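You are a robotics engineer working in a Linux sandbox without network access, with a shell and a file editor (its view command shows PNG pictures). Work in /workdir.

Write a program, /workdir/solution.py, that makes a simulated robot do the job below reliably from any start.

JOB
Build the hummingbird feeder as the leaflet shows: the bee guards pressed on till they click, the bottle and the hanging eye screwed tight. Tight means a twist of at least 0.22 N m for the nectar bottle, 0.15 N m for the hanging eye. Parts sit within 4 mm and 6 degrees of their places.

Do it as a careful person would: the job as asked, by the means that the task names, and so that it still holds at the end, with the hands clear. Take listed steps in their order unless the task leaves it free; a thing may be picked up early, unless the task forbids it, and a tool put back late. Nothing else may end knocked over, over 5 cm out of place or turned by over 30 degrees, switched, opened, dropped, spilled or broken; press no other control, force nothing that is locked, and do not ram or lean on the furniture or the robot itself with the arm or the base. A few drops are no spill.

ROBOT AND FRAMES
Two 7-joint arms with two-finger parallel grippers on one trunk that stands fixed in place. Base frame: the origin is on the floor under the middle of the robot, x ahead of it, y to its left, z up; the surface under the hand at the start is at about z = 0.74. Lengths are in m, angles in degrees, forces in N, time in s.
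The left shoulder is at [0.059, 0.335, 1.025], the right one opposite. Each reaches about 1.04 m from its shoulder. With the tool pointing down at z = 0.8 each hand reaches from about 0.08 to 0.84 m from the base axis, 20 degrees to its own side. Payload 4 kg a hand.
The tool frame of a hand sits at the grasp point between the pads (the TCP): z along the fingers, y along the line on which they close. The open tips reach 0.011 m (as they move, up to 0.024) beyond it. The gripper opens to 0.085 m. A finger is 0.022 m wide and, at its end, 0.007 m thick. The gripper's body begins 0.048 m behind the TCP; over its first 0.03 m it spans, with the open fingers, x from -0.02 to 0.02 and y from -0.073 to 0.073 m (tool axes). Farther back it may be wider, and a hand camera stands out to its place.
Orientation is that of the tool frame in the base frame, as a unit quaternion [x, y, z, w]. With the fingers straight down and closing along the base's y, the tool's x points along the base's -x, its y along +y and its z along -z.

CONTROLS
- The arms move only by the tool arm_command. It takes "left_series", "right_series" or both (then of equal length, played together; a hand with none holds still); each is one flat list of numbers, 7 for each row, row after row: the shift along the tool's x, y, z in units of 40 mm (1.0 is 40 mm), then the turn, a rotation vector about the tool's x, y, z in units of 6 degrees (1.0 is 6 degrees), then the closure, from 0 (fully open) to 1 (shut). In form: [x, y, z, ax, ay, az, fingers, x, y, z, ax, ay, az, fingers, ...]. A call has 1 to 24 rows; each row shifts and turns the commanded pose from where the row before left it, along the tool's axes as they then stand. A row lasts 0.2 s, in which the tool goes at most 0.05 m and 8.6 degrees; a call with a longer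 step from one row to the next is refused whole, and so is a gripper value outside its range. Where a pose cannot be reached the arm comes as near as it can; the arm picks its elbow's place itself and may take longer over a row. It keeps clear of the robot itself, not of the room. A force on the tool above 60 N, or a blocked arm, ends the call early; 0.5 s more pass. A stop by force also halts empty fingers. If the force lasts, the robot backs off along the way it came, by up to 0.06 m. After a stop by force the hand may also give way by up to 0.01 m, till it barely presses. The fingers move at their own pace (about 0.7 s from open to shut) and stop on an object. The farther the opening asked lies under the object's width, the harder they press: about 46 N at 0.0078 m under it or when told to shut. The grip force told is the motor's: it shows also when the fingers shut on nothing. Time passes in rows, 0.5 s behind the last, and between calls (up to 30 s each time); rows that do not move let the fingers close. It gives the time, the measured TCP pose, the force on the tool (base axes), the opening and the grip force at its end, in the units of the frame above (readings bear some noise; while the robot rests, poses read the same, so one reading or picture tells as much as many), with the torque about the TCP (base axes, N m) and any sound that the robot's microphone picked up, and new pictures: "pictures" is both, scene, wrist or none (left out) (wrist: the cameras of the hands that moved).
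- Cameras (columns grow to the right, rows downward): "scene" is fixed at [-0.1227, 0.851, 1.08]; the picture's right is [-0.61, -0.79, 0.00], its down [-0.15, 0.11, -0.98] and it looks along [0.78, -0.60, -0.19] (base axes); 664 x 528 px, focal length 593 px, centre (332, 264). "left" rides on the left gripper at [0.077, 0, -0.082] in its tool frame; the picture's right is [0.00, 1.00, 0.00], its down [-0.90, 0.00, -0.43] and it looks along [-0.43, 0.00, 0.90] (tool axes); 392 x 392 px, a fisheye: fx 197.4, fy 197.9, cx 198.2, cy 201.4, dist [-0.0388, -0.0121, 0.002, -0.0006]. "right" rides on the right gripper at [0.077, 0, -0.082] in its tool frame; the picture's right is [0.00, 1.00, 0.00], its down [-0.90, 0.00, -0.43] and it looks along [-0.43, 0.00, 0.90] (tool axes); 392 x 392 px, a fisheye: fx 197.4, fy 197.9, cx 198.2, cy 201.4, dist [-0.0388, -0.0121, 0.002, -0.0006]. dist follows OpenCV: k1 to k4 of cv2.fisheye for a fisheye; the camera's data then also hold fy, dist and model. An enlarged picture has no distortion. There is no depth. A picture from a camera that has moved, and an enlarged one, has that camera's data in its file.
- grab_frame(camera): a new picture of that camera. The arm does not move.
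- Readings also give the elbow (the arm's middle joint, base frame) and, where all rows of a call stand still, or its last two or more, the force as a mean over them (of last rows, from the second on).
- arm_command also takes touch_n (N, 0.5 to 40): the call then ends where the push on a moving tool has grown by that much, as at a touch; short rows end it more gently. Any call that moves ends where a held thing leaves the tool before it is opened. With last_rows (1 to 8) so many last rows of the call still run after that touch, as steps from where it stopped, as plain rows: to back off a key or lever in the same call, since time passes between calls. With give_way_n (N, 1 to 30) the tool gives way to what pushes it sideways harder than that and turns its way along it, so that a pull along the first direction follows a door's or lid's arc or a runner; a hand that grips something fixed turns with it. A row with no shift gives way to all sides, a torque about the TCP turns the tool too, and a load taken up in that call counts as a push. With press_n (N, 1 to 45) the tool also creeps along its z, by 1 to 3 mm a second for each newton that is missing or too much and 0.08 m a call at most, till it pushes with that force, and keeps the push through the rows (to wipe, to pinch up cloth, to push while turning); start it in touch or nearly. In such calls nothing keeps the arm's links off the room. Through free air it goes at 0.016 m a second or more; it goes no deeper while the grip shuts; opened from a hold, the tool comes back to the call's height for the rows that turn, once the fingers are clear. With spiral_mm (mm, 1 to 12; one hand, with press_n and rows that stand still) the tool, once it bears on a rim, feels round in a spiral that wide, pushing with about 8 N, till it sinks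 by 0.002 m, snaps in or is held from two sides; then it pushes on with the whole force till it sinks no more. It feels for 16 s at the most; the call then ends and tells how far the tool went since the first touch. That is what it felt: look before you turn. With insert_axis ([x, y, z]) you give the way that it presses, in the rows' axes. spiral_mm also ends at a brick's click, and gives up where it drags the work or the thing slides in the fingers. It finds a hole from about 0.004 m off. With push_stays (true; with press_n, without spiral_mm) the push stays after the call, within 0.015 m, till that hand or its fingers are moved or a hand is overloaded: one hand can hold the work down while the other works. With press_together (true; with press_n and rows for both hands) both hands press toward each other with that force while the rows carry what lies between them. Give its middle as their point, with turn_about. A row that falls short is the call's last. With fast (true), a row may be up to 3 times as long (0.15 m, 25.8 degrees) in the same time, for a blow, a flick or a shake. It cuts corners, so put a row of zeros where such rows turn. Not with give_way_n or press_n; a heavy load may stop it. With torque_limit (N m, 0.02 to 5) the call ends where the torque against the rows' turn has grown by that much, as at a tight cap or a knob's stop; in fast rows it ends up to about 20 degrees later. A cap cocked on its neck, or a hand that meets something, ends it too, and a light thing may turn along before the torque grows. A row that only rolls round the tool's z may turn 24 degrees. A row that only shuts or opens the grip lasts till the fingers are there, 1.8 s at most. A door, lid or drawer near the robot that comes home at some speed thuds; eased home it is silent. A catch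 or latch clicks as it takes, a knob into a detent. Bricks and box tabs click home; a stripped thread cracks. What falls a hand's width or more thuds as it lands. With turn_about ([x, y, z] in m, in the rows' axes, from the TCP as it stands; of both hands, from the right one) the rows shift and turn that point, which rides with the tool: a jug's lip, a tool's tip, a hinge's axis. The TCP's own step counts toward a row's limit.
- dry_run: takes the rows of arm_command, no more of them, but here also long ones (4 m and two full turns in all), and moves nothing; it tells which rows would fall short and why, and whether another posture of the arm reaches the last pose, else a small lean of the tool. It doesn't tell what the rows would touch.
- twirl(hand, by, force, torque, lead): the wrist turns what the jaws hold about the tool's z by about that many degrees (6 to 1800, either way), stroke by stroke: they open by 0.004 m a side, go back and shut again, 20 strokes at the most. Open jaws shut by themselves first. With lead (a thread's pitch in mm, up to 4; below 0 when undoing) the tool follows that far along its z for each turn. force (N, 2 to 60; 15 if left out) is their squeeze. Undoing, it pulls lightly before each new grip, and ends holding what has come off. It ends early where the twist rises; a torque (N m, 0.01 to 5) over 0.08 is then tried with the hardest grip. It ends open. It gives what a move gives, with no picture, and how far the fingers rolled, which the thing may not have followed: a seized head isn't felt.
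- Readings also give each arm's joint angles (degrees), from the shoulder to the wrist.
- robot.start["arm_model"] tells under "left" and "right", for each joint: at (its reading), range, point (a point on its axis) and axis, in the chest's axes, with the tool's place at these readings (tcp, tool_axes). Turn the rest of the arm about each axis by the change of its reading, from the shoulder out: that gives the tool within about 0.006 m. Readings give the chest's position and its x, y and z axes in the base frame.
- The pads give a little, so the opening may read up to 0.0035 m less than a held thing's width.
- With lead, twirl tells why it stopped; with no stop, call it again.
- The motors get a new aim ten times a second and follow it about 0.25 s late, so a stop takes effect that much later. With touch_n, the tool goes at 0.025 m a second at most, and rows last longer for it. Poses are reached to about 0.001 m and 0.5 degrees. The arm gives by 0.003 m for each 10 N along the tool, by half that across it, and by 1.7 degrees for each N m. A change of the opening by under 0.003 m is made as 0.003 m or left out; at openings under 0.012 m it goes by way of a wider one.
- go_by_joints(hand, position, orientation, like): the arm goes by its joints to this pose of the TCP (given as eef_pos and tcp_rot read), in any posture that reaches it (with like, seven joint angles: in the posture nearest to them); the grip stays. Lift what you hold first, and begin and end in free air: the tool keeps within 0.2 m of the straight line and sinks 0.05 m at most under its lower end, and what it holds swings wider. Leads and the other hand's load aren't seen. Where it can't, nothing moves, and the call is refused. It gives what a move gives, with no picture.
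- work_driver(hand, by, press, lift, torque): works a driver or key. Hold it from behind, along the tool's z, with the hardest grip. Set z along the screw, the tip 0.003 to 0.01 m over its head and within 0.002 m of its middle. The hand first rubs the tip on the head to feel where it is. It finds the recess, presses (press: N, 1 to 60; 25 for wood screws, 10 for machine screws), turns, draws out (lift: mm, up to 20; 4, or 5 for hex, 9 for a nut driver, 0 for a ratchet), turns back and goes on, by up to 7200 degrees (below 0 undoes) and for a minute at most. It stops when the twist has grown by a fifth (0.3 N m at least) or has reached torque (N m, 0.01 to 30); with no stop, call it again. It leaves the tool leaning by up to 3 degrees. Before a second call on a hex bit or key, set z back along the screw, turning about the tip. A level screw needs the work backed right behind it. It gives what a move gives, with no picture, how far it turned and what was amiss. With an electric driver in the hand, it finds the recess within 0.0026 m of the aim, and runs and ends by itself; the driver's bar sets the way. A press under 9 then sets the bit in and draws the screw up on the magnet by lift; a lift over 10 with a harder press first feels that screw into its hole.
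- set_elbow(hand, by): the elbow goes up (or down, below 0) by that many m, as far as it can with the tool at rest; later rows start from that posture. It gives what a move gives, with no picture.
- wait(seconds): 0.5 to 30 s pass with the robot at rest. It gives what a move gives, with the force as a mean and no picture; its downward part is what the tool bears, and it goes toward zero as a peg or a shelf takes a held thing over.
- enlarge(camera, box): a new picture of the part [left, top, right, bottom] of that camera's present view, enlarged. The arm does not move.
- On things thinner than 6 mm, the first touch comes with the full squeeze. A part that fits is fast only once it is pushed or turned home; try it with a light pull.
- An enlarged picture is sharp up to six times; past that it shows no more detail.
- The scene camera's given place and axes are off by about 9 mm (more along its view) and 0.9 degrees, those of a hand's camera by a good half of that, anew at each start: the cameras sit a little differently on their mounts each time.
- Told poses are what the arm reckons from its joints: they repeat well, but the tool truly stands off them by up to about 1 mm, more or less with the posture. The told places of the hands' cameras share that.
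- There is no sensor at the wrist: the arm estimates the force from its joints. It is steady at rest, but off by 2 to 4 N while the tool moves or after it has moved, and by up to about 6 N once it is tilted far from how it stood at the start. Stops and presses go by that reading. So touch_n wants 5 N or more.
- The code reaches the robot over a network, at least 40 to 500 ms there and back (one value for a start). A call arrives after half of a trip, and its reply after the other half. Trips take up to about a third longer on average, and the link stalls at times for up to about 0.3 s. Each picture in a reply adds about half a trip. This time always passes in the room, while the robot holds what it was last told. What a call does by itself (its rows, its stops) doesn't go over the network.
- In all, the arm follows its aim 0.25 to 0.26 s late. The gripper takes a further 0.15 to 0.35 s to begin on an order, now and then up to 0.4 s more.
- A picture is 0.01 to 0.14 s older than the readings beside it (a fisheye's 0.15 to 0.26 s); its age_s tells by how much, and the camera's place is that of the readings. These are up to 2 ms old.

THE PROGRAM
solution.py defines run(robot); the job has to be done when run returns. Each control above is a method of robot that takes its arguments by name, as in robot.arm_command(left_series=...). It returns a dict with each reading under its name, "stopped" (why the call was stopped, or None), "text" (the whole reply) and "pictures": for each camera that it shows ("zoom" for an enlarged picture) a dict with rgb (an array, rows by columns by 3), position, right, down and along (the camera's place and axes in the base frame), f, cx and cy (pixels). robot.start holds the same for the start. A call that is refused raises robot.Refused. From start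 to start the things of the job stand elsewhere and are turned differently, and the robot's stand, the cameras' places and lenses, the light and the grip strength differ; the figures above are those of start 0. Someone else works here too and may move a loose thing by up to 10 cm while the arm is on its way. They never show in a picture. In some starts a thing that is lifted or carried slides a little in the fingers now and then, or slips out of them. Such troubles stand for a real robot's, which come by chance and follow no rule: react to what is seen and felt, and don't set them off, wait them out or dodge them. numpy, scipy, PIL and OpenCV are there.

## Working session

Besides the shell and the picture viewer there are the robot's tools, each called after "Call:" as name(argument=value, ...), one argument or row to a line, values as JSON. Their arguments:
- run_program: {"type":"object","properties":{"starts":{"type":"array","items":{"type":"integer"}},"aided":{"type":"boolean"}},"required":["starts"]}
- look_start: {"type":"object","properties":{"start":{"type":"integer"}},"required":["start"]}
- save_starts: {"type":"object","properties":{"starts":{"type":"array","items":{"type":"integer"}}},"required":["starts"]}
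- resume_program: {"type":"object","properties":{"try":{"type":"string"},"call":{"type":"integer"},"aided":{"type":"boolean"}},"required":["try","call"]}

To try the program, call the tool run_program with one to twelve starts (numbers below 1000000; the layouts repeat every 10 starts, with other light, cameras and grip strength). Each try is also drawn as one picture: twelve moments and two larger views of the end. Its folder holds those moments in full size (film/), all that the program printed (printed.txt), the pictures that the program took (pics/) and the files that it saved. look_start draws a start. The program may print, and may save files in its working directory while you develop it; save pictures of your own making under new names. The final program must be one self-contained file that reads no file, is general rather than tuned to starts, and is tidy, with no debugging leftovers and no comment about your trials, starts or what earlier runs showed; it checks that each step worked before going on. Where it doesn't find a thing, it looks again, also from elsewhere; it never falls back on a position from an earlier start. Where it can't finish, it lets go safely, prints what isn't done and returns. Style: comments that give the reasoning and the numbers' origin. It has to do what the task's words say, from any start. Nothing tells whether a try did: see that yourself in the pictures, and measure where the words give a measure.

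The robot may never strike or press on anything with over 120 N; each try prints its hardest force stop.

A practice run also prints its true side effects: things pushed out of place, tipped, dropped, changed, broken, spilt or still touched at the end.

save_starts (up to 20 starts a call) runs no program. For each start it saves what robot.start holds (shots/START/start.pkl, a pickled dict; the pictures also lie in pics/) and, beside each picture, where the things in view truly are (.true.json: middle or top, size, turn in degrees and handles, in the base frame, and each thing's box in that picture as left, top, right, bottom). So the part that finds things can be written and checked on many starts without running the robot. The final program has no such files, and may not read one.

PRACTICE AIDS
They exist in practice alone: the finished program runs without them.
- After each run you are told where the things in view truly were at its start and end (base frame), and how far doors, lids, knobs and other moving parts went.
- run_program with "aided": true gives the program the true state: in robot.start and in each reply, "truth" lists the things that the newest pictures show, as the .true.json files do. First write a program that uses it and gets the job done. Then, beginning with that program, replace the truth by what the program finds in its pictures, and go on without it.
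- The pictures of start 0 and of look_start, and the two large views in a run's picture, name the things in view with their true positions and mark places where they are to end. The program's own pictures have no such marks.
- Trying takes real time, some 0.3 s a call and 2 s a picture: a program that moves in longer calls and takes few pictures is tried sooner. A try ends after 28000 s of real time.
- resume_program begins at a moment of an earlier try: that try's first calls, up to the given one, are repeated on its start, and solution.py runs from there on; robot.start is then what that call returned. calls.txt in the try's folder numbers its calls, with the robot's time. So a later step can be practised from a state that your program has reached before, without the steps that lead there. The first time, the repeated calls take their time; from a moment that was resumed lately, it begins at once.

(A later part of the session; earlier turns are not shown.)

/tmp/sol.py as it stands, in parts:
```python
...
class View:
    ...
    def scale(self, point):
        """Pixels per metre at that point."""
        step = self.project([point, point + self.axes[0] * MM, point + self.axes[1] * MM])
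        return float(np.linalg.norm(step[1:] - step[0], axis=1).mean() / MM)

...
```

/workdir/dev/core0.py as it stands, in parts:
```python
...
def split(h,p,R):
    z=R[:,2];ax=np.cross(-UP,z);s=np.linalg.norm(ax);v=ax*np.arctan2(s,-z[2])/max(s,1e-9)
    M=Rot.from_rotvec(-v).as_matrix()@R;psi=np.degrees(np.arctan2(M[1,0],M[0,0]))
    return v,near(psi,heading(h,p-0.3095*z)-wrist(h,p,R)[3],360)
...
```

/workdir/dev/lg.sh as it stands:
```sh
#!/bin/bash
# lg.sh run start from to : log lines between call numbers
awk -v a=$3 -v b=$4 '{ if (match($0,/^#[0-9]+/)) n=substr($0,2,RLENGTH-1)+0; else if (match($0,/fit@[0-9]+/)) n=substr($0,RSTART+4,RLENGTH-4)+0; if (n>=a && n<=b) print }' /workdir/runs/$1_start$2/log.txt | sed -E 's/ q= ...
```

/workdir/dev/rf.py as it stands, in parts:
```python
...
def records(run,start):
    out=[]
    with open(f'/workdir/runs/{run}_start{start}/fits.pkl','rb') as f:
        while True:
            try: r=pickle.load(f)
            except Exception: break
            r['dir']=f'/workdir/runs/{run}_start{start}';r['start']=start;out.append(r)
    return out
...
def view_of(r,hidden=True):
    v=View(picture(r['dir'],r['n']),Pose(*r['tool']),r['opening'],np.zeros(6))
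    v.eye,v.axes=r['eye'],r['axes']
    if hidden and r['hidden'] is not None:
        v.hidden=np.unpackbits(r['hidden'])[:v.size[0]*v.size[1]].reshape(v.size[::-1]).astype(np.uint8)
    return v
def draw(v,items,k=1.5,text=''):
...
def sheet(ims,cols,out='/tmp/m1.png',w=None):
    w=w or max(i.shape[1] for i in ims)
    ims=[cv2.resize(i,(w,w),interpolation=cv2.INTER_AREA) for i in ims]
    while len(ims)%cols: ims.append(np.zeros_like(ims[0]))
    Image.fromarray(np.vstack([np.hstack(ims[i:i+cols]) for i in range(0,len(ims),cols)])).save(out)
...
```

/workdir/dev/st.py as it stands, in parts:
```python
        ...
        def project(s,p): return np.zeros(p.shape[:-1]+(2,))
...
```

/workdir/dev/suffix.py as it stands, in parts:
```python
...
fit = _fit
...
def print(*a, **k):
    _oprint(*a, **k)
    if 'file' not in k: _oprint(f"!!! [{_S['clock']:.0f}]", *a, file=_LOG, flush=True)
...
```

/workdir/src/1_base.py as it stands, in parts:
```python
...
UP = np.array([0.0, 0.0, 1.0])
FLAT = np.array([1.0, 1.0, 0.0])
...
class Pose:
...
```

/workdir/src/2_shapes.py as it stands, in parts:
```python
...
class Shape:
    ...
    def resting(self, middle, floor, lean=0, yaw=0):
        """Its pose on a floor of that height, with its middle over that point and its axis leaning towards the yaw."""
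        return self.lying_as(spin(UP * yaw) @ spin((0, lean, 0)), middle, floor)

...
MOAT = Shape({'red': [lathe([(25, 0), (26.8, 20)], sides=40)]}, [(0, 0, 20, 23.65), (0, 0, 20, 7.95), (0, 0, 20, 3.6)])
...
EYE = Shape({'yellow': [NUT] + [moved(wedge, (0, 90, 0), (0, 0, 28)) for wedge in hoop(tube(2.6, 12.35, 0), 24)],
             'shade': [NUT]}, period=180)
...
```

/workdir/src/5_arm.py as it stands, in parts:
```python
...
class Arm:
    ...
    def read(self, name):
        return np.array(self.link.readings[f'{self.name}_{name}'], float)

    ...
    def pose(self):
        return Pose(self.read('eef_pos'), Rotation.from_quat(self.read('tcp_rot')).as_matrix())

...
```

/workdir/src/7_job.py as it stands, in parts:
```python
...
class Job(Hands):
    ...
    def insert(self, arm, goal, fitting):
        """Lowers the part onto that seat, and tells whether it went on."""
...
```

View /tmp/m1.png

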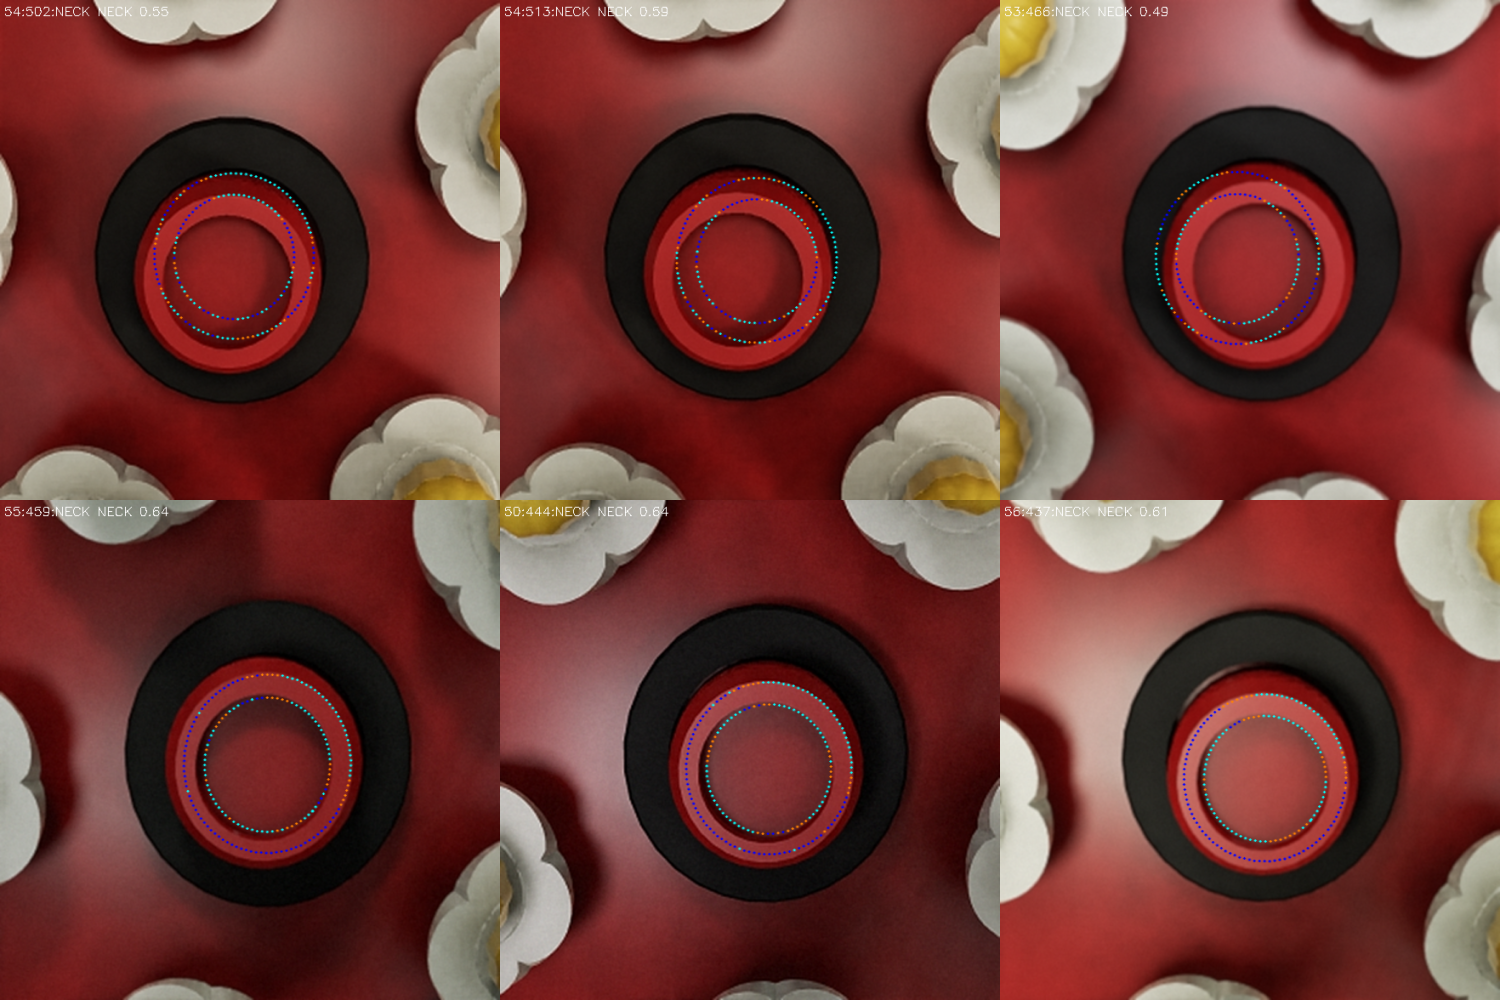

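```bash
cd /workdir; export OMP_NUM_THREADS=1 OPENBLAS_NUM_THREADS=1; cat > /tmp/t.py <<'E'
import sys;sys.path.insert(0,'/workdir/dev')
from rf import *
for s in (50,52,53,54,55,56):
    out=[];last=None
    for r in records('012',s):
        if ('fit_eye' in r['chain'] or 'fit_moat>check' in r['chain'] or 'check' in r['chain'] and 'moat' in r['chain']) and r['truth'] and r['n']!=last:
            T={t['name']:t for t in r['truth']};last=r['n']
            if 'ant moat' in T and 'nectar bottle' in T and T['ant moat']['centre'][2]>0.89:
                d=lambda a:','.join(f'{x:.0f}' for x in (np.array(T[a]['centre'])-T['nectar bottle']['centre'])*1e3)+f"/t{T[a]['tilt']}" if a in T else '-'
                out.append(f"{r['n']}{r['chain'].split('>')[-2][:5]} m {d('ant moat')} e {d('hanging eye')}")
    print(s,' | '.join(out))
E
python3 /tmp/t.py; dev/lg.sh 012 52 588 665 150 | sed -E 's/ gf=[0-9]+//' | grep -v 'regrip>push'
```

```text
50 525track m 1,-1,53/t0 e -74,-314,-100/t105 | 526fit_m m 1,-1,53/t0 e -74,-314,-100/t105 | 532take m 1,-1,53/t0 e -74,-314,-100/t105 | 549take m 1,-1,53/t0 e -95,-327,-100/t105 | 561confi m 1,-1,53/t0 e -115,-165,-85/t0 | 566track m 1,-1,53/t0 e -16,-15,104/t4 | 567put_o m 1,-1,53/t0 e -15,-15,104/t4 | 568put_o m 1,-1,53/t0 e -15,-15,104/t4 | 617run_d m 1,0,53/t0 e 0,0,86/t0 | 619run_d m 1,1,53/t0 e 0,0,86/t0 | 621run_d m 1,1,53/t0 e 0,1,86/t0 | 628run_d m 1,1,53/t0 e 0,1,86/t0 | 630run_d m 1,1,53/t0 e 0,0,86/t0 | 632run_d m 1,1,53/t0 e 0,0,86/t0 | 634run_d m 1,1,53/t0 e 0,0,85/t0 | 636run_d m 1,0,53/t0 e 0,-1,85/t0 | 642run_d m 1,0,53/t0 e 0,0,85/t0
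52 530track m 1,1,53/t0 e -78,-511,-100/t105 | 531fit_m m 1,1,53/t0 e -78,-511,-100/t105 | 535take m 1,1,53/t0 e -78,-511,-100/t105 | 552take m 1,1,53/t0 e -75,-517,-100/t105 | 567take m 1,1,53/t0 e -119,-248,-100/t105 | 582confi m 1,1,53/t0 e -118,-273,-85/t0 | 588track m 1,1,53/t0 e -17,10,104/t0 | 589put_o m 1,1,53/t0 e -17,10,104/t0 | 590put_o m 1,1,53/t0 e -17,10,104/t0 | 645run_d m 1,4,53/t0 e 0,0,86/t0 | 647run_d m 2,4,53/t0 e 0,0,86/t0 | 649run_d m 1,4,53/t0 e 0,0,85/t0 | 651run_d m 2,4,53/t0 e 0,0,85/t0 | 653run_d m 2,3,53/t0 e 0,0,85/t0 | 659run_d m 2,3,53/t1 e 0,0,85/t0
53 693track m 0,0,53/t0 e -46,-288,-100/t105 | 694fit_m m 0,0,53/t0 e -46,-288,-100/t105 | 697track m 0,0,53/t0 e -46,-288,-100/t105 | 706track m 0,0,53/t0 e -24,-294,-100/t105 | 712take m 0,0,53/t0 e -24,-294,-100/t105 | 726take m 0,0,53/t0 e -100,-194,-100/t105 | 742confi m 0,0,53/t0 e -100,-191,-85/t0 | 749track m 0,0,53/t0 e 16,-16,106/t0 | 750put_o m 0,0,53/t0 e 16,-16,106/t0 | 751put_o m 0,0,53/t0 e 16,-16,106/t0 | 800run_d m -1,0,53/t0 e -1,0,86/t0 | 802run_d m -1,0,53/t0 e -1,0,86/t0 | 804run_d m -1,0,53/t0 e 0,0,85/t0 | 806run_d m -1,0,53/t0 e 0,0,85/t0 | 812run_d m 0,0,53/t0 e 0,0,85/t0
54 603track m 1,0,53/t0 e -160,-218,-100/t105 | 604fit_m m 1,0,53/t0 e -160,-218,-100/t105 | 608take m 1,0,53/t0 e -160,-218,-100/t105 | 622take m 1,0,53/t0 e -109,-238,-100/t105 | 637confi m 1,0,53/t0 e -110,-268,-85/t0 | 642track m 1,0,53/t0 e 17,13,104/t0 | 643put_o m 1,0,53/t0 e 17,13,104/t0 | 644put_o m 1,0,53/t0 e 17,13,104/t0 | 700run_d m -1,0,53/t0 e 0,-1,86/t0 | 702run_d m -1,0,53/t0 e -1,-1,86/t0 | 709run_d m -1,0,53/t0 e 0,0,85/t0 | 711run_d m -1,0,53/t0 e 0,0,85/t0
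55 577track m 0,-1,53/t0 e 116,-367,-100/t105 | 578fit_m m 0,-1,53/t0 e 116,-367,-100/t105 | 582take m 0,-1,53/t0 e 116,-367,-100/t105 | 597take m 0,-1,53/t0 e -151,-282,-100/t105 | 613confi m 0,-1,53/t0 e -121,-281,-85/t0 | 619track m 0,-1,53/t0 e 17,11,105/t0 | 620put_o m 0,-1,53/t0 e 17,11,105/t0 | 621put_o m 0,-1,53/t0 e 17,11,105/t0 | 681run_d m -1,0,53/t0 e 0,0,86/t0 | 683run_d m -1,-1,53/t0 e 0,-1,86/t0 | 685run_d m -1,0,53/t0 e 0,0,85/t0 | 687run_d m 0,0,53/t0 e 0,0,85/t0
56 523track m 0,1,53/t0 e 56,-188,-100/t105 | 524fit_m m 0,1,53/t0 e 56,-188,-100/t105 | 527track m 0,1,53/t0 e 56,-188,-100/t105 | 536track m 0,0,53/t0 e 66,-194,-100/t105 | 540take m 0,0,53/t0 e 66,-194,-100/t105 | 554take m 0,0,53/t0 e -119,-146,-100/t105 | 569confi m 0,0,53/t0 e -120,-177,-85/t0 | 574track m 0,0,53/t0 e 13,-16,105/t0 | 575put_o m 0,0,53/t0 e 13,-16,105/t0 | 576put_o m 0,0,53/t0 e 13,-16,105/t0 | 626run_d m 0,1,53/t0 e 0,0,86/t0 | 628run_d m 0,0,53/t0 e 0,0,86/t0 | 630run_d m -1,0,53/t0 e 0,0,85/t0 | 632run_d m 0,1,53/t0 e 0,0,85/t0 | 638run_d m 0,1,53/t0 e 0,0,85/t0
   fit@588 locate RING s=0.69 n=536 c=714.3,252.4,755.0 lean=0 yaw=-127.6 moved=-0.3,-0.7,0.0 TRUE d=0.3,0.4,0.0 z=0.755 tilt=0 dyaw=0
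   fit@589 line_up EYE s=0.55 n=142 c=697.7,263.1,950.8 lean=0 yaw=60.2 moved=0.5,0.1,0.0 TRUE d=-0.3,1.1,-1.2 z=0.952 tilt=0 dyaw=-3
   fit@590 line_up STUD s=1.00 n=46 c=715.9,252.5,916.0 lean=0 yaw=-56.2 moved=1.3,-0.7,0.0 TRUE d=0.9,0.5,68.0 z=0.848 tilt=0 dyaw=7
#591 [962] insert>glide l n=4 p=715.3,252.3,967.2 yaw=-23 tilt=-0.0 F=1.1,0.2,-0.4 Tz=-0.13 w=6.0  
#592 [963] insert>glide l n=2 p=715.2,252.3,964.4 yaw=-23 tilt=-0.0 F=0.7,1.0,1.1 Tz=-0.19 w=6.0  
#593 [965] insert>glide l n=2 p=715.3,252.4,963.5 yaw=-23 tilt=-0.2 F=0.7,0.9,1.6 Tz=-0.11 w=6.0  
#594 [967] insert>feel l n=7 p=715.4,253.1,956.0 yaw=-23 tilt=-0.1 F=1.1,1.0,1.7 Tz=-0.16 w=6.0 TOUCH 
#595 [968] run_down>push l n=1 p=715.4,253.1,956.0 yaw=-23 tilt=-0.1 F=0.7,1.0,5.3 Tz=-0.16 w=6.0  
#596 [971] run_down>roll l n=4 p=715.9,252.6,955.8 yaw=-107 tilt=-0.0 F=2.5,0.9,5.9 Tz=0.08 w=6.0  
#598 [974] run_down>regrip>grip l n=1 p=715.4,252.5,955.6 yaw=-107 tilt=-0.0 F=1.8,0.6,1.5 Tz=0.04 w=42.0  
#599 [977] run_down>regrip>roll l n=8 p=715.7,252.1,955.3 yaw=73 tilt=-0.1 F=1.2,0.3,1.5 Tz=-0.06 w=42.0  
#600 [979] run_down>regrip>grip l n=1 p=715.6,252.4,955.2 yaw=73 tilt=-0.1 F=1.1,0.4,1.7 Tz=-0.04 w=6.0  
#602 [984] run_down>roll l n=8 p=715.3,251.6,954.6 yaw=-96 tilt=0.2 F=0.7,0.3,5.1 Tz=-0.03 w=6.0  
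#604 [987] run_down>regrip>grip l n=1 p=714.8,252.9,953.5 yaw=-96 tilt=0.2 F=1.3,0.7,1.8 Tz=-0.06 w=42.0  
#605 [991] run_down>regrip>roll l n=8 p=715.2,252.7,954.5 yaw=84 tilt=-0.2 F=1.9,0.6,1.4 Tz=0.05 w=42.0  
#606 [993] run_down>regrip>grip l n=1 p=715.4,252.6,954.3 yaw=84 tilt=-0.2 F=2.0,0.3,1.8 Tz=0.09 w=6.0  
#608 [998] run_down>roll l n=8 p=715.1,251.8,953.6 yaw=-96 tilt=0.1 F=0.8,-1.2,5.7 Tz=-0.04 w=6.0  
#610 [1001] run_down>regrip>grip l n=1 p=715.1,252.1,952.7 yaw=-96 tilt=0.1 F=1.2,0.4,0.8 Tz=-0.04 w=42.0  
#611 [1005] run_down>regrip>roll l n=8 p=715.6,252.3,952.6 yaw=84 tilt=0.0 F=3.0,0.4,1.5 Tz=-0.13 w=42.0  
#612 [1007] run_down>regrip>grip l n=1 p=715.6,252.5,952.9 yaw=84 tilt=0.0 F=2.3,0.1,1.3 Tz=-0.13 w=6.0  
#614 [1012] run_down>roll l n=8 p=715.3,251.8,952.4 yaw=-94 tilt=0.2 F=1.4,0.6,5.3 Tz=-0.22 w=6.0  
#616 [1014] run_down>regrip>grip l n=1 p=715.0,253.0,951.1 yaw=-94 tilt=0.2 F=1.6,1.2,0.9 Tz=-0.17 w=42.0  
#617 [1018] run_down>regrip>roll l n=8 p=715.2,252.7,950.7 yaw=86 tilt=0.1 F=2.0,0.0,1.5 Tz=-0.10 w=42.0  
#618 [1020] run_down>regrip>grip l n=1 p=715.3,252.5,951.1 yaw=86 tilt=0.1 F=2.3,0.1,1.5 Tz=-0.10 w=6.0  
#620 [1025] run_down>roll l n=8 p=715.2,252.3,950.9 yaw=-94 tilt=0.2 F=0.8,0.0,6.3 Tz=-0.05 w=6.0  
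#622 [1028] run_down>regrip>grip l n=1 p=715.3,252.2,949.2 yaw=-94 tilt=0.2 F=1.4,1.2,1.4 Tz=-0.13 w=42.0  
#623 [1032] run_down>regrip>roll l n=8 p=715.2,252.2,949.4 yaw=86 tilt=-0.2 F=1.4,0.8,1.0 Tz=-0.09 w=42.0  
#624 [1033] run_down>regrip>grip l n=1 p=715.6,252.7,950.6 yaw=86 tilt=-0.2 F=2.7,0.0,2.5 Tz=-0.07 w=6.0  
#626 [1039] run_down>roll l n=8 p=715.5,252.3,950.1 yaw=-94 tilt=0.2 F=1.1,1.0,9.0 Tz=-0.17 w=6.0  
#628 [1042] run_down>regrip>grip l n=1 p=715.3,252.2,947.9 yaw=-95 tilt=0.2 F=1.8,0.8,1.3 Tz=-0.13 w=42.0  
#629 [1045] run_down>regrip>roll l n=8 p=714.9,253.0,947.7 yaw=86 tilt=-0.0 F=2.1,0.5,0.7 Tz=-0.21 w=42.0  
#630 [1048] run_down>regrip>grip l n=1 p=715.4,252.4,950.2 yaw=86 tilt=0.0 F=2.5,-0.6,2.2 Tz=-0.15 w=6.0  
#632 [1053] run_down>roll l n=8 p=715.8,252.7,949.6 yaw=-95 tilt=0.1 F=1.5,-0.4,6.2 Tz=-0.10 w=6.0  
#634 [1055] run_down>regrip>grip l n=1 p=714.8,252.4,947.3 yaw=-95 tilt=0.1 F=1.3,1.1,0.4 Tz=-0.09 w=42.0  
#635 [1059] run_down>regrip>roll l n=8 p=715.3,252.6,947.2 yaw=85 tilt=-0.2 F=0.8,0.8,1.0 Tz=0.01 w=42.0  
#636 [1061] run_down>regrip>grip l n=1 p=715.4,252.7,949.8 yaw=85 tilt=0.0 F=1.5,-0.1,3.4 Tz=-0.02 w=6.0  
#638 [1066] run_down>roll l n=8 p=715.3,252.3,948.8 yaw=-93 tilt=0.1 F=1.5,0.2,6.8 Tz=-0.06 w=6.0  
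#640 [1069] run_down>regrip>grip l n=1 p=715.2,252.4,945.6 yaw=-93 tilt=0.2 F=1.0,-0.1,0.6 Tz=0.00 w=42.0  
#641 [1073] run_down>regrip>roll l n=8 p=715.6,253.2,946.1 yaw=87 tilt=0.1 F=1.2,0.0,-0.4 Tz=-0.12 w=42.0  
#642 [1075] run_down>regrip>grip l n=1 p=715.6,252.4,949.1 yaw=87 tilt=0.1 F=1.0,0.1,3.4 Tz=-0.05 w=6.0  
#644 [1078] run_down>roll l n=3 p=715.6,252.4,948.9 yaw=37 tilt=0.3 F=-0.1,0.5,7.4 Tz=0.07 w=6.0  
   fit@645 locate RING s=0.76 n=516 c=713.9,252.6,755.0 lean=0 yaw=-129.9 moved=-0.4,0.3,0.0 TRUE d=-0.1,0.6,0.0 z=0.755 tilt=0 dyaw=0
#646 [1080] run_down>roll l n=6 p=715.8,252.4,948.8 yaw=7 tilt=0.2 F=-1.9,0.2,8.6 Tz=-0.06 w=6.0  
   fit@647 locate RING s=0.74 n=522 c=714.3,252.5,755.0 lean=0 yaw=-129.9 moved=0.4,-0.1,0.0 TRUE d=0.3,0.5,0.0 z=0.755 tilt=0 dyaw=0
#648 [1083] run_down>roll l n=6 p=715.7,252.5,948.7 yaw=-23 tilt=0.4 F=3.5,1.1,8.2 Tz=-0.10 w=6.0  
   fit@649 locate RING s=0.69 n=516 c=714.5,252.3,755.0 lean=0 yaw=-129.6 moved=0.2,-0.2,0.0 TRUE d=-0.5,0.3,0.0 z=0.755 tilt=0 dyaw=0
#650 [1086] run_down>roll l n=6 p=716.0,252.2,948.7 yaw=-53 tilt=0.3 F=2.3,0.5,8.2 Tz=-0.04 w=6.0  
   fit@651 locate RING s=0.67 n=515 c=714.7,251.9,755.0 lean=0 yaw=-130.2 moved=0.2,-0.4,0.0 TRUE d=-0.3,-0.1,0.0 z=0.755 tilt=0 dyaw=1
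#652 [1089] run_down>roll l n=6 p=715.4,252.5,948.6 yaw=-83 tilt=0.2 F=2.3,1.0,7.3 Tz=0.06 w=6.0  
   fit@653 locate RING s=0.79 n=511 c=714.2,252.6,755.0 lean=0 yaw=-152.2 moved=-0.5,0.7,0.0 TRUE d=0.2,-0.4,0.0 z=0.755 tilt=0 dyaw=-0
#655 [1093] run_down>regrip>grip l n=1 p=715.8,252.5,946.6 yaw=-84 tilt=0.2 F=1.8,-0.3,0.8 Tz=-0.12 w=42.0  
#656 [1097] run_down>regrip>roll l n=8 p=715.4,253.2,946.1 yaw=97 tilt=-0.2 F=1.0,-0.3,1.3 Tz=-0.18 w=42.0  
#657 [1099] run_down>regrip>grip l n=1 p=716.0,253.3,948.8 yaw=97 tilt=-0.2 F=3.4,0.4,3.5 Tz=-0.15 w=6.0  
   fit@659 locate RING s=0.72 n=515 c=713.8,253.1,755.0 lean=0 yaw=-152.3 moved=-0.4,0.5,0.0 TRUE d=-0.2,0.1,0.0 z=0.755 tilt=0 dyaw=-0
#661 [1107] hold_feeder>close>GO r n=23 p=657.3,202.0,845.9 yaw=42 tilt=79.8 F=-1.2,2.9,0.4 Tz=-0.30 w=77.6 | oF=3.2,0.3,7.0 oTz=-0.08 ow=6.0  
#662 [1111] hold_feeder>close>feel r n=15 p=711.3,250.1,833.5 yaw=42 tilt=79.8 F=-1.4,2.0,-0.1 Tz=-0.24 w=77.6 | oF=3.1,0.4,7.0 oTz=-0.08 ow=6.0 
#663 [1114] hold_feeder>close>grip r n=1 p=711.8,249.3,833.9 yaw=43 tilt=80.1 F=-2.0,-0.2,-0.6 Tz=-0.36 w=57.6 | oF=2.6,0.7,7.1 oTz=-0.02 ow=6.0
#664 [1115] tighten>roll l n=1 p=715.9,253.6,948.8 yaw=95 tilt=-0.2 F=2.4,2.3,7.5 Tz=0.07 w=6.0 | oF=-1.8,-0.1,-0.6 oTz=-0.36 ow=57.6  
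#665 [1116] tighten>roll l n=1 p=715.9,253.7,948.8 yaw=94 tilt=-0.3 F=1.6,2.0,6.9 Tz=0.06 w=6.0 | oF=-1.6,0.0,-0.4 oTz=-0.34 ow=57.6  
```

```bash
cd /workdir; export OMP_NUM_THREADS=1 OPENBLAS_NUM_THREADS=1; cat > /tmp/t.py <<'E'
import sys;sys.path.insert(0,'/workdir/dev')
from rf import *
ims=[]
for s,n in ((52,531),(52,590),(52,645),(52,659),(50,617),(53,812)):
    r=[r for r in records('012',s) if r['n']==n][0];v=view_of(r,False)
    T={t['name']:t for t in r['truth']};c=np.array(T['nectar bottle']['centre'])*FLAT+UP*0.891
    f=fit(v,MOAT,Pose(c),0.005);print(s,n,f.support,f.seen,(f.pose.p-c).round(4),np.array(T['ant moat']['centre'])-c)
    k=3 if n not in (531,590) else 1.5
    im=draw(v,[(MOAT,Pose(c))],k=k,text=f'{s}:{n}');u=(v.project(c+UP*0.02)*k).astype(int);h=int(0.045*v.scale(c)*k);im=np.pad(im,((h,h),(h,h),(0,0)))
    ims.append(im[u[1]:u[1]+2*h,u[0]:u[0]+2*h])
sheet(ims,3,w=520)
E
python3 /tmp/t.py
```

```text
52 531 0.6233754754066467 469 [0.0007 0.002  0.    ] [0.001 0.001 0.01 ]
52 590 0.6994812488555908 613 [0.0009 0.0014 0.    ] [0.001 0.001 0.01 ]
52 645 0.5772056579589844 193 [0.002  0.0052 0.    ] [0.001 0.004 0.01 ]
52 659 0.7642914652824402 180 [0.0022 0.004  0.    ] [0.002 0.003 0.01 ]
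50 617 0.7445169687271118 169 [ 0.0004 -0.0002  0.    ] [0.001 0.    0.01 ]
53 812 0.6546061635017395 171 [0.0008 0.0018 0.    ] [0.   0.   0.01]
```

View /tmp/m1.png

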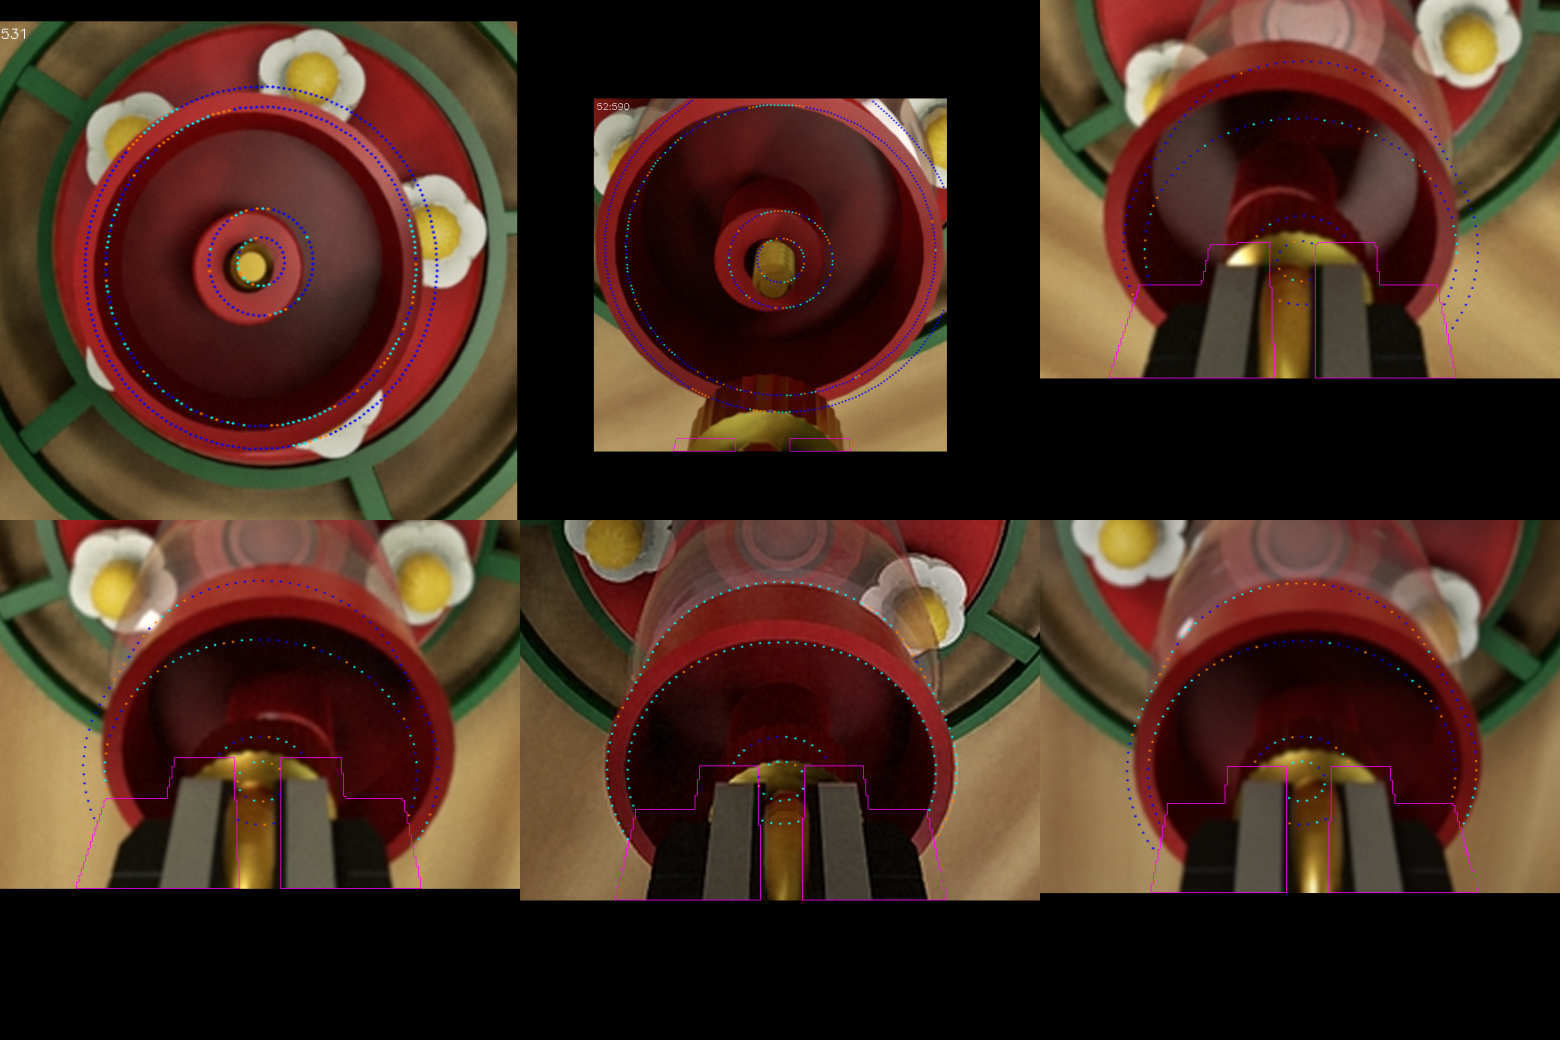

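```bash
cd /workdir; for s in 50 52 53 54 55 56; do grep -E 'fit_eye.*take>close>(feel|grip)|plan . hanging eye|fit@.*(confirm|identify) EYE' runs/012_start$s/log.txt | sed -E 's/ q=.*(TOUCH)/ \1/; s/ q=.*//; s/fit_eye>screw_on>put_on>fetch>//; s/ T=[-0-9.,]+//' | cut -c1-150 | sed "s/^/$s /" | grep -v -E 'plan.*seat' | awk '!/plan/ || !seen[$0]++' | grep -v -E 'lean=0 ' | grep -B3 -E 'close>grip' | grep -v '^--' | grep -E 'close|confirm'; done; python3 - <<'E'
import glob
exec(''.join(open(f).read() for f in sorted(glob.glob('/workdir/src/[1234]_*.py'))))
p=EYE.resting(np.zeros(3),0,105,0);print(p(UP*0.028),p(UP*0.0046),p(EYE.middle))
E
```

```text
50 #533 [729] step>take>close>feel r n=13 p=622.3,-67.1,763.7 yaw=37 tilt=56.9 F=-0.4,-0.5,-1.0 w=47.9 gf=0
50 #534 [731] step>take>close>grip r n=1 p=622.3,-67.1,763.6 yaw=37 tilt=56.9 F=-0.2,-0.5,-0.8 w=30.5 gf=20
50    fit@549 confirm EYE s=0.79 n=314 c=615.2,-68.4,747.4 lean=105 yaw=-8.9 moved=-0.4,-0.1,0.0 TRUE d=0.2,-0.4,-0.6 z=0.748 tilt=105 dyaw=-35
50 #550 [754] step>take>close>feel l n=13 p=597.9,-66.5,764.3 yaw=-9 tilt=57.0 F=2.9,0.5,4.2 w=47.6 gf=0
50 #551 [756] step>take>close>grip l n=1 p=597.8,-66.4,764.2 yaw=-9 tilt=57.1 F=3.0,0.5,4.2 w=30.5 gf=20
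50 #562 [779] step>take>close>feel l n=13 p=593.2,93.1,782.1 yaw=-51 tilt=0.0 F=-0.4,-0.6,1.1 w=24.4 gf=0
50 #563 [781] step>take>close>grip l n=1 p=593.1,93.1,782.1 yaw=-51 tilt=0.0 F=-0.8,-0.4,0.8 w=5.9 gf=41
52    fit@535 confirm EYE s=0.81 n=327 c=637.6,-257.5,747.4 lean=105 yaw=115.9 moved=1.1,0.6,0.0 TRUE d=0.6,1.5,-0.6 z=0.748 tilt=105 dyaw=-35
52 #536 [852] step>take>close>feel l n=13 p=637.0,-255.1,766.1 yaw=-64 tilt=44.9 F=2.1,-1.1,1.8 w=47.6 gf=0
52 #537 [854] step>take>close>grip l n=1 p=637.4,-255.3,770.1 yaw=-64 tilt=45.0 F=2.0,-0.1,4.3 w=24.4 gf=6
52    fit@552 confirm EYE s=0.78 n=324 c=641.0,-263.4,747.4 lean=105 yaw=121.7 moved=1.6,-7.0,0.0 TRUE d=1.0,1.6,-0.6 z=0.748 tilt=105 dyaw=-35
52 #554 [889] step>take>close>feel l n=13 p=639.5,-261.4,765.3 yaw=-58 tilt=45.2 F=2.0,-2.5,1.9 w=47.2 gf=0
52 #555 [890] step>take>close>grip l n=1 p=639.3,-261.4,765.5 yaw=-59 tilt=45.1 F=2.0,-2.3,2.9 w=30.0 gf=18
52    fit@567 confirm EYE s=0.75 n=315 c=594.4,5.2,747.4 lean=105 yaw=120.4 moved=0.5,-0.7,0.0 TRUE d=-1.6,1.2,-0.6 z=0.748 tilt=105 dyaw=-36
52 #568 [917] step>take>close>feel r n=12 p=603.7,-10.8,763.9 yaw=120 tilt=57.0 F=-4.3,2.1,-0.7 w=48.0 gf=0
52 #569 [919] step>take>close>grip r n=1 p=603.8,-11.0,764.6 yaw=120 tilt=57.0 F=-4.1,2.4,-0.9 w=29.6 gf=18
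52 #584 [952] step>take>close>feel l n=13 p=597.1,-19.9,780.9 yaw=-128 tilt=-0.1 F=1.0,0.9,-0.1 w=24.0 gf=0
52 #585 [953] step>take>close>grip l n=1 p=597.2,-20.0,781.0 yaw=-128 tilt=-0.1 F=1.0,0.9,0.0 w=6.0 gf=39
53 #714 [1023] step>take>close>feel r n=13 p=668.7,-124.4,766.6 yaw=-7 tilt=45.3 F=0.0,1.2,-1.5 w=48.0 gf=0
53 #715 [1024] step>take>close>grip r n=1 p=668.7,-124.5,766.7 yaw=-7 tilt=45.2 F=0.4,1.1,-1.6 w=30.0 gf=20
53 #728 [1049] step>take>close>feel r n=13 p=605.4,-40.2,763.9 yaw=123 tilt=57.1 F=-1.4,1.7,-1.2 w=47.6 gf=0
53 #729 [1051] step>take>close>grip r n=1 p=605.5,-40.1,764.6 yaw=123 tilt=57.0 F=-1.6,1.2,-0.6 w=29.6 gf=16
53 #744 [1080] step>take>close>feel l n=13 p=595.8,-21.9,782.7 yaw=-130 tilt=0.2 F=-1.1,1.2,0.4 w=24.4 gf=0
53 #745 [1082] step>take>close>grip l n=1 p=596.0,-21.8,784.0 yaw=-130 tilt=0.2 F=-1.3,0.9,0.6 w=6.0 gf=41
54 #609 [735] step>take>close>feel l n=13 p=542.5,25.8,766.1 yaw=-21 tilt=45.2 F=-1.5,1.6,3.9 w=47.5 gf=0
54 #610 [737] step>take>close>grip l n=1 p=541.7,25.0,766.5 yaw=-21 tilt=44.7 F=-0.8,1.9,3.6 w=30.0 gf=17
54 #623 [761] step>take>close>feel r n=13 p=605.4,-11.4,763.9 yaw=120 tilt=57.0 F=-1.7,2.2,0.9 w=48.0 gf=0
54 #624 [762] step>take>close>grip r n=1 p=606.8,-11.8,763.8 yaw=120 tilt=57.0 F=-2.5,3.0,0.6 w=30.4 gf=17
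54 #638 [788] step>take>close>feel l n=12 p=594.2,-24.4,782.5 yaw=-128 tilt=0.0 F=-1.0,0.2,2.4 w=24.0 gf=0
54 #639 [789] step>take>close>grip l n=1 p=594.3,-24.5,782.3 yaw=-128 tilt=0.1 F=-1.0,0.3,2.4 w=6.0 gf=42
55    fit@582 confirm EYE s=0.75 n=165 c=832.9,-112.0,747.4 lean=105 yaw=101.0 moved=-0.1,2.5,0.0 TRUE d=1.9,0.0,-0.6 z=0.748 tilt=105 dyaw=-35
55 #584 [749] step>take>close>feel l n=13 p=820.0,-88.0,773.4 yaw=-100 tilt=44.9 F=0.1,-0.5,0.2 w=28.8 gf=0
55 #585 [751] step>take>close>grip l n=1 p=820.0,-88.0,773.6 yaw=-100 tilt=44.9 F=0.5,-0.4,0.5 w=21.2 gf=42
55 #599 [778] step>take>close>feel r n=13 p=574.2,-40.3,763.7 yaw=121 tilt=57.2 F=-1.7,-1.2,-0.5 w=48.0 gf=0
55 #600 [779] step>take>close>grip r n=1 p=574.4,-40.4,764.1 yaw=121 tilt=57.2 F=-1.6,-1.1,-0.4 w=30.4 gf=20
55 #615 [807] step>take>close>feel l n=13 p=594.6,-25.7,782.1 yaw=-130 tilt=-0.1 F=0.3,0.9,0.9 w=24.0 gf=0
55 #616 [809] step>take>close>grip l n=1 p=594.6,-25.7,782.5 yaw=-130 tilt=-0.1 F=0.3,1.0,1.1 w=6.0 gf=41
56    fit@540 confirm EYE s=0.78 n=322 c=751.2,-73.4,747.4 lean=105 yaw=132.8 moved=-0.3,-1.4,0.0 TRUE d=0.2,-0.4,-0.6 z=0.748 tilt=105 dyaw=-35
56 #541 [674] step>take>close>feel l n=13 p=751.9,-73.7,767.3 yaw=-47 tilt=35.3 F=-0.1,0.5,0.5 w=48.2 gf=0
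56 #542 [675] step>take>close>grip l n=1 p=751.8,-73.6,767.4 yaw=-47 tilt=35.3 F=-0.2,0.6,0.6 w=29.9 gf=22
56 #555 [699] step>take>close>feel r n=13 p=575.3,-41.0,764.2 yaw=120 tilt=57.2 F=1.1,2.1,2.0 w=47.9 gf=0
56 #556 [700] step>take>close>grip r n=1 p=575.3,-41.1,764.1 yaw=120 tilt=57.0 F=1.1,1.9,2.1 w=30.2 gf=22
56 #570 [726] step>take>close>feel l n=13 p=564.5,-55.9,782.9 yaw=32 tilt=-0.2 F=0.0,0.9,0.6 w=24.1 gf=0
56 #571 [728] step>take>close>grip l n=1 p=564.9,-56.6,782.2 yaw=32 tilt=-0.2 F=0.7,0.1,1.0 w=6.1 gf=39
[0.00630267 0.         0.00570782] [-0.0163      0.          0.01176419] [0.         0.         0.00739662]
```

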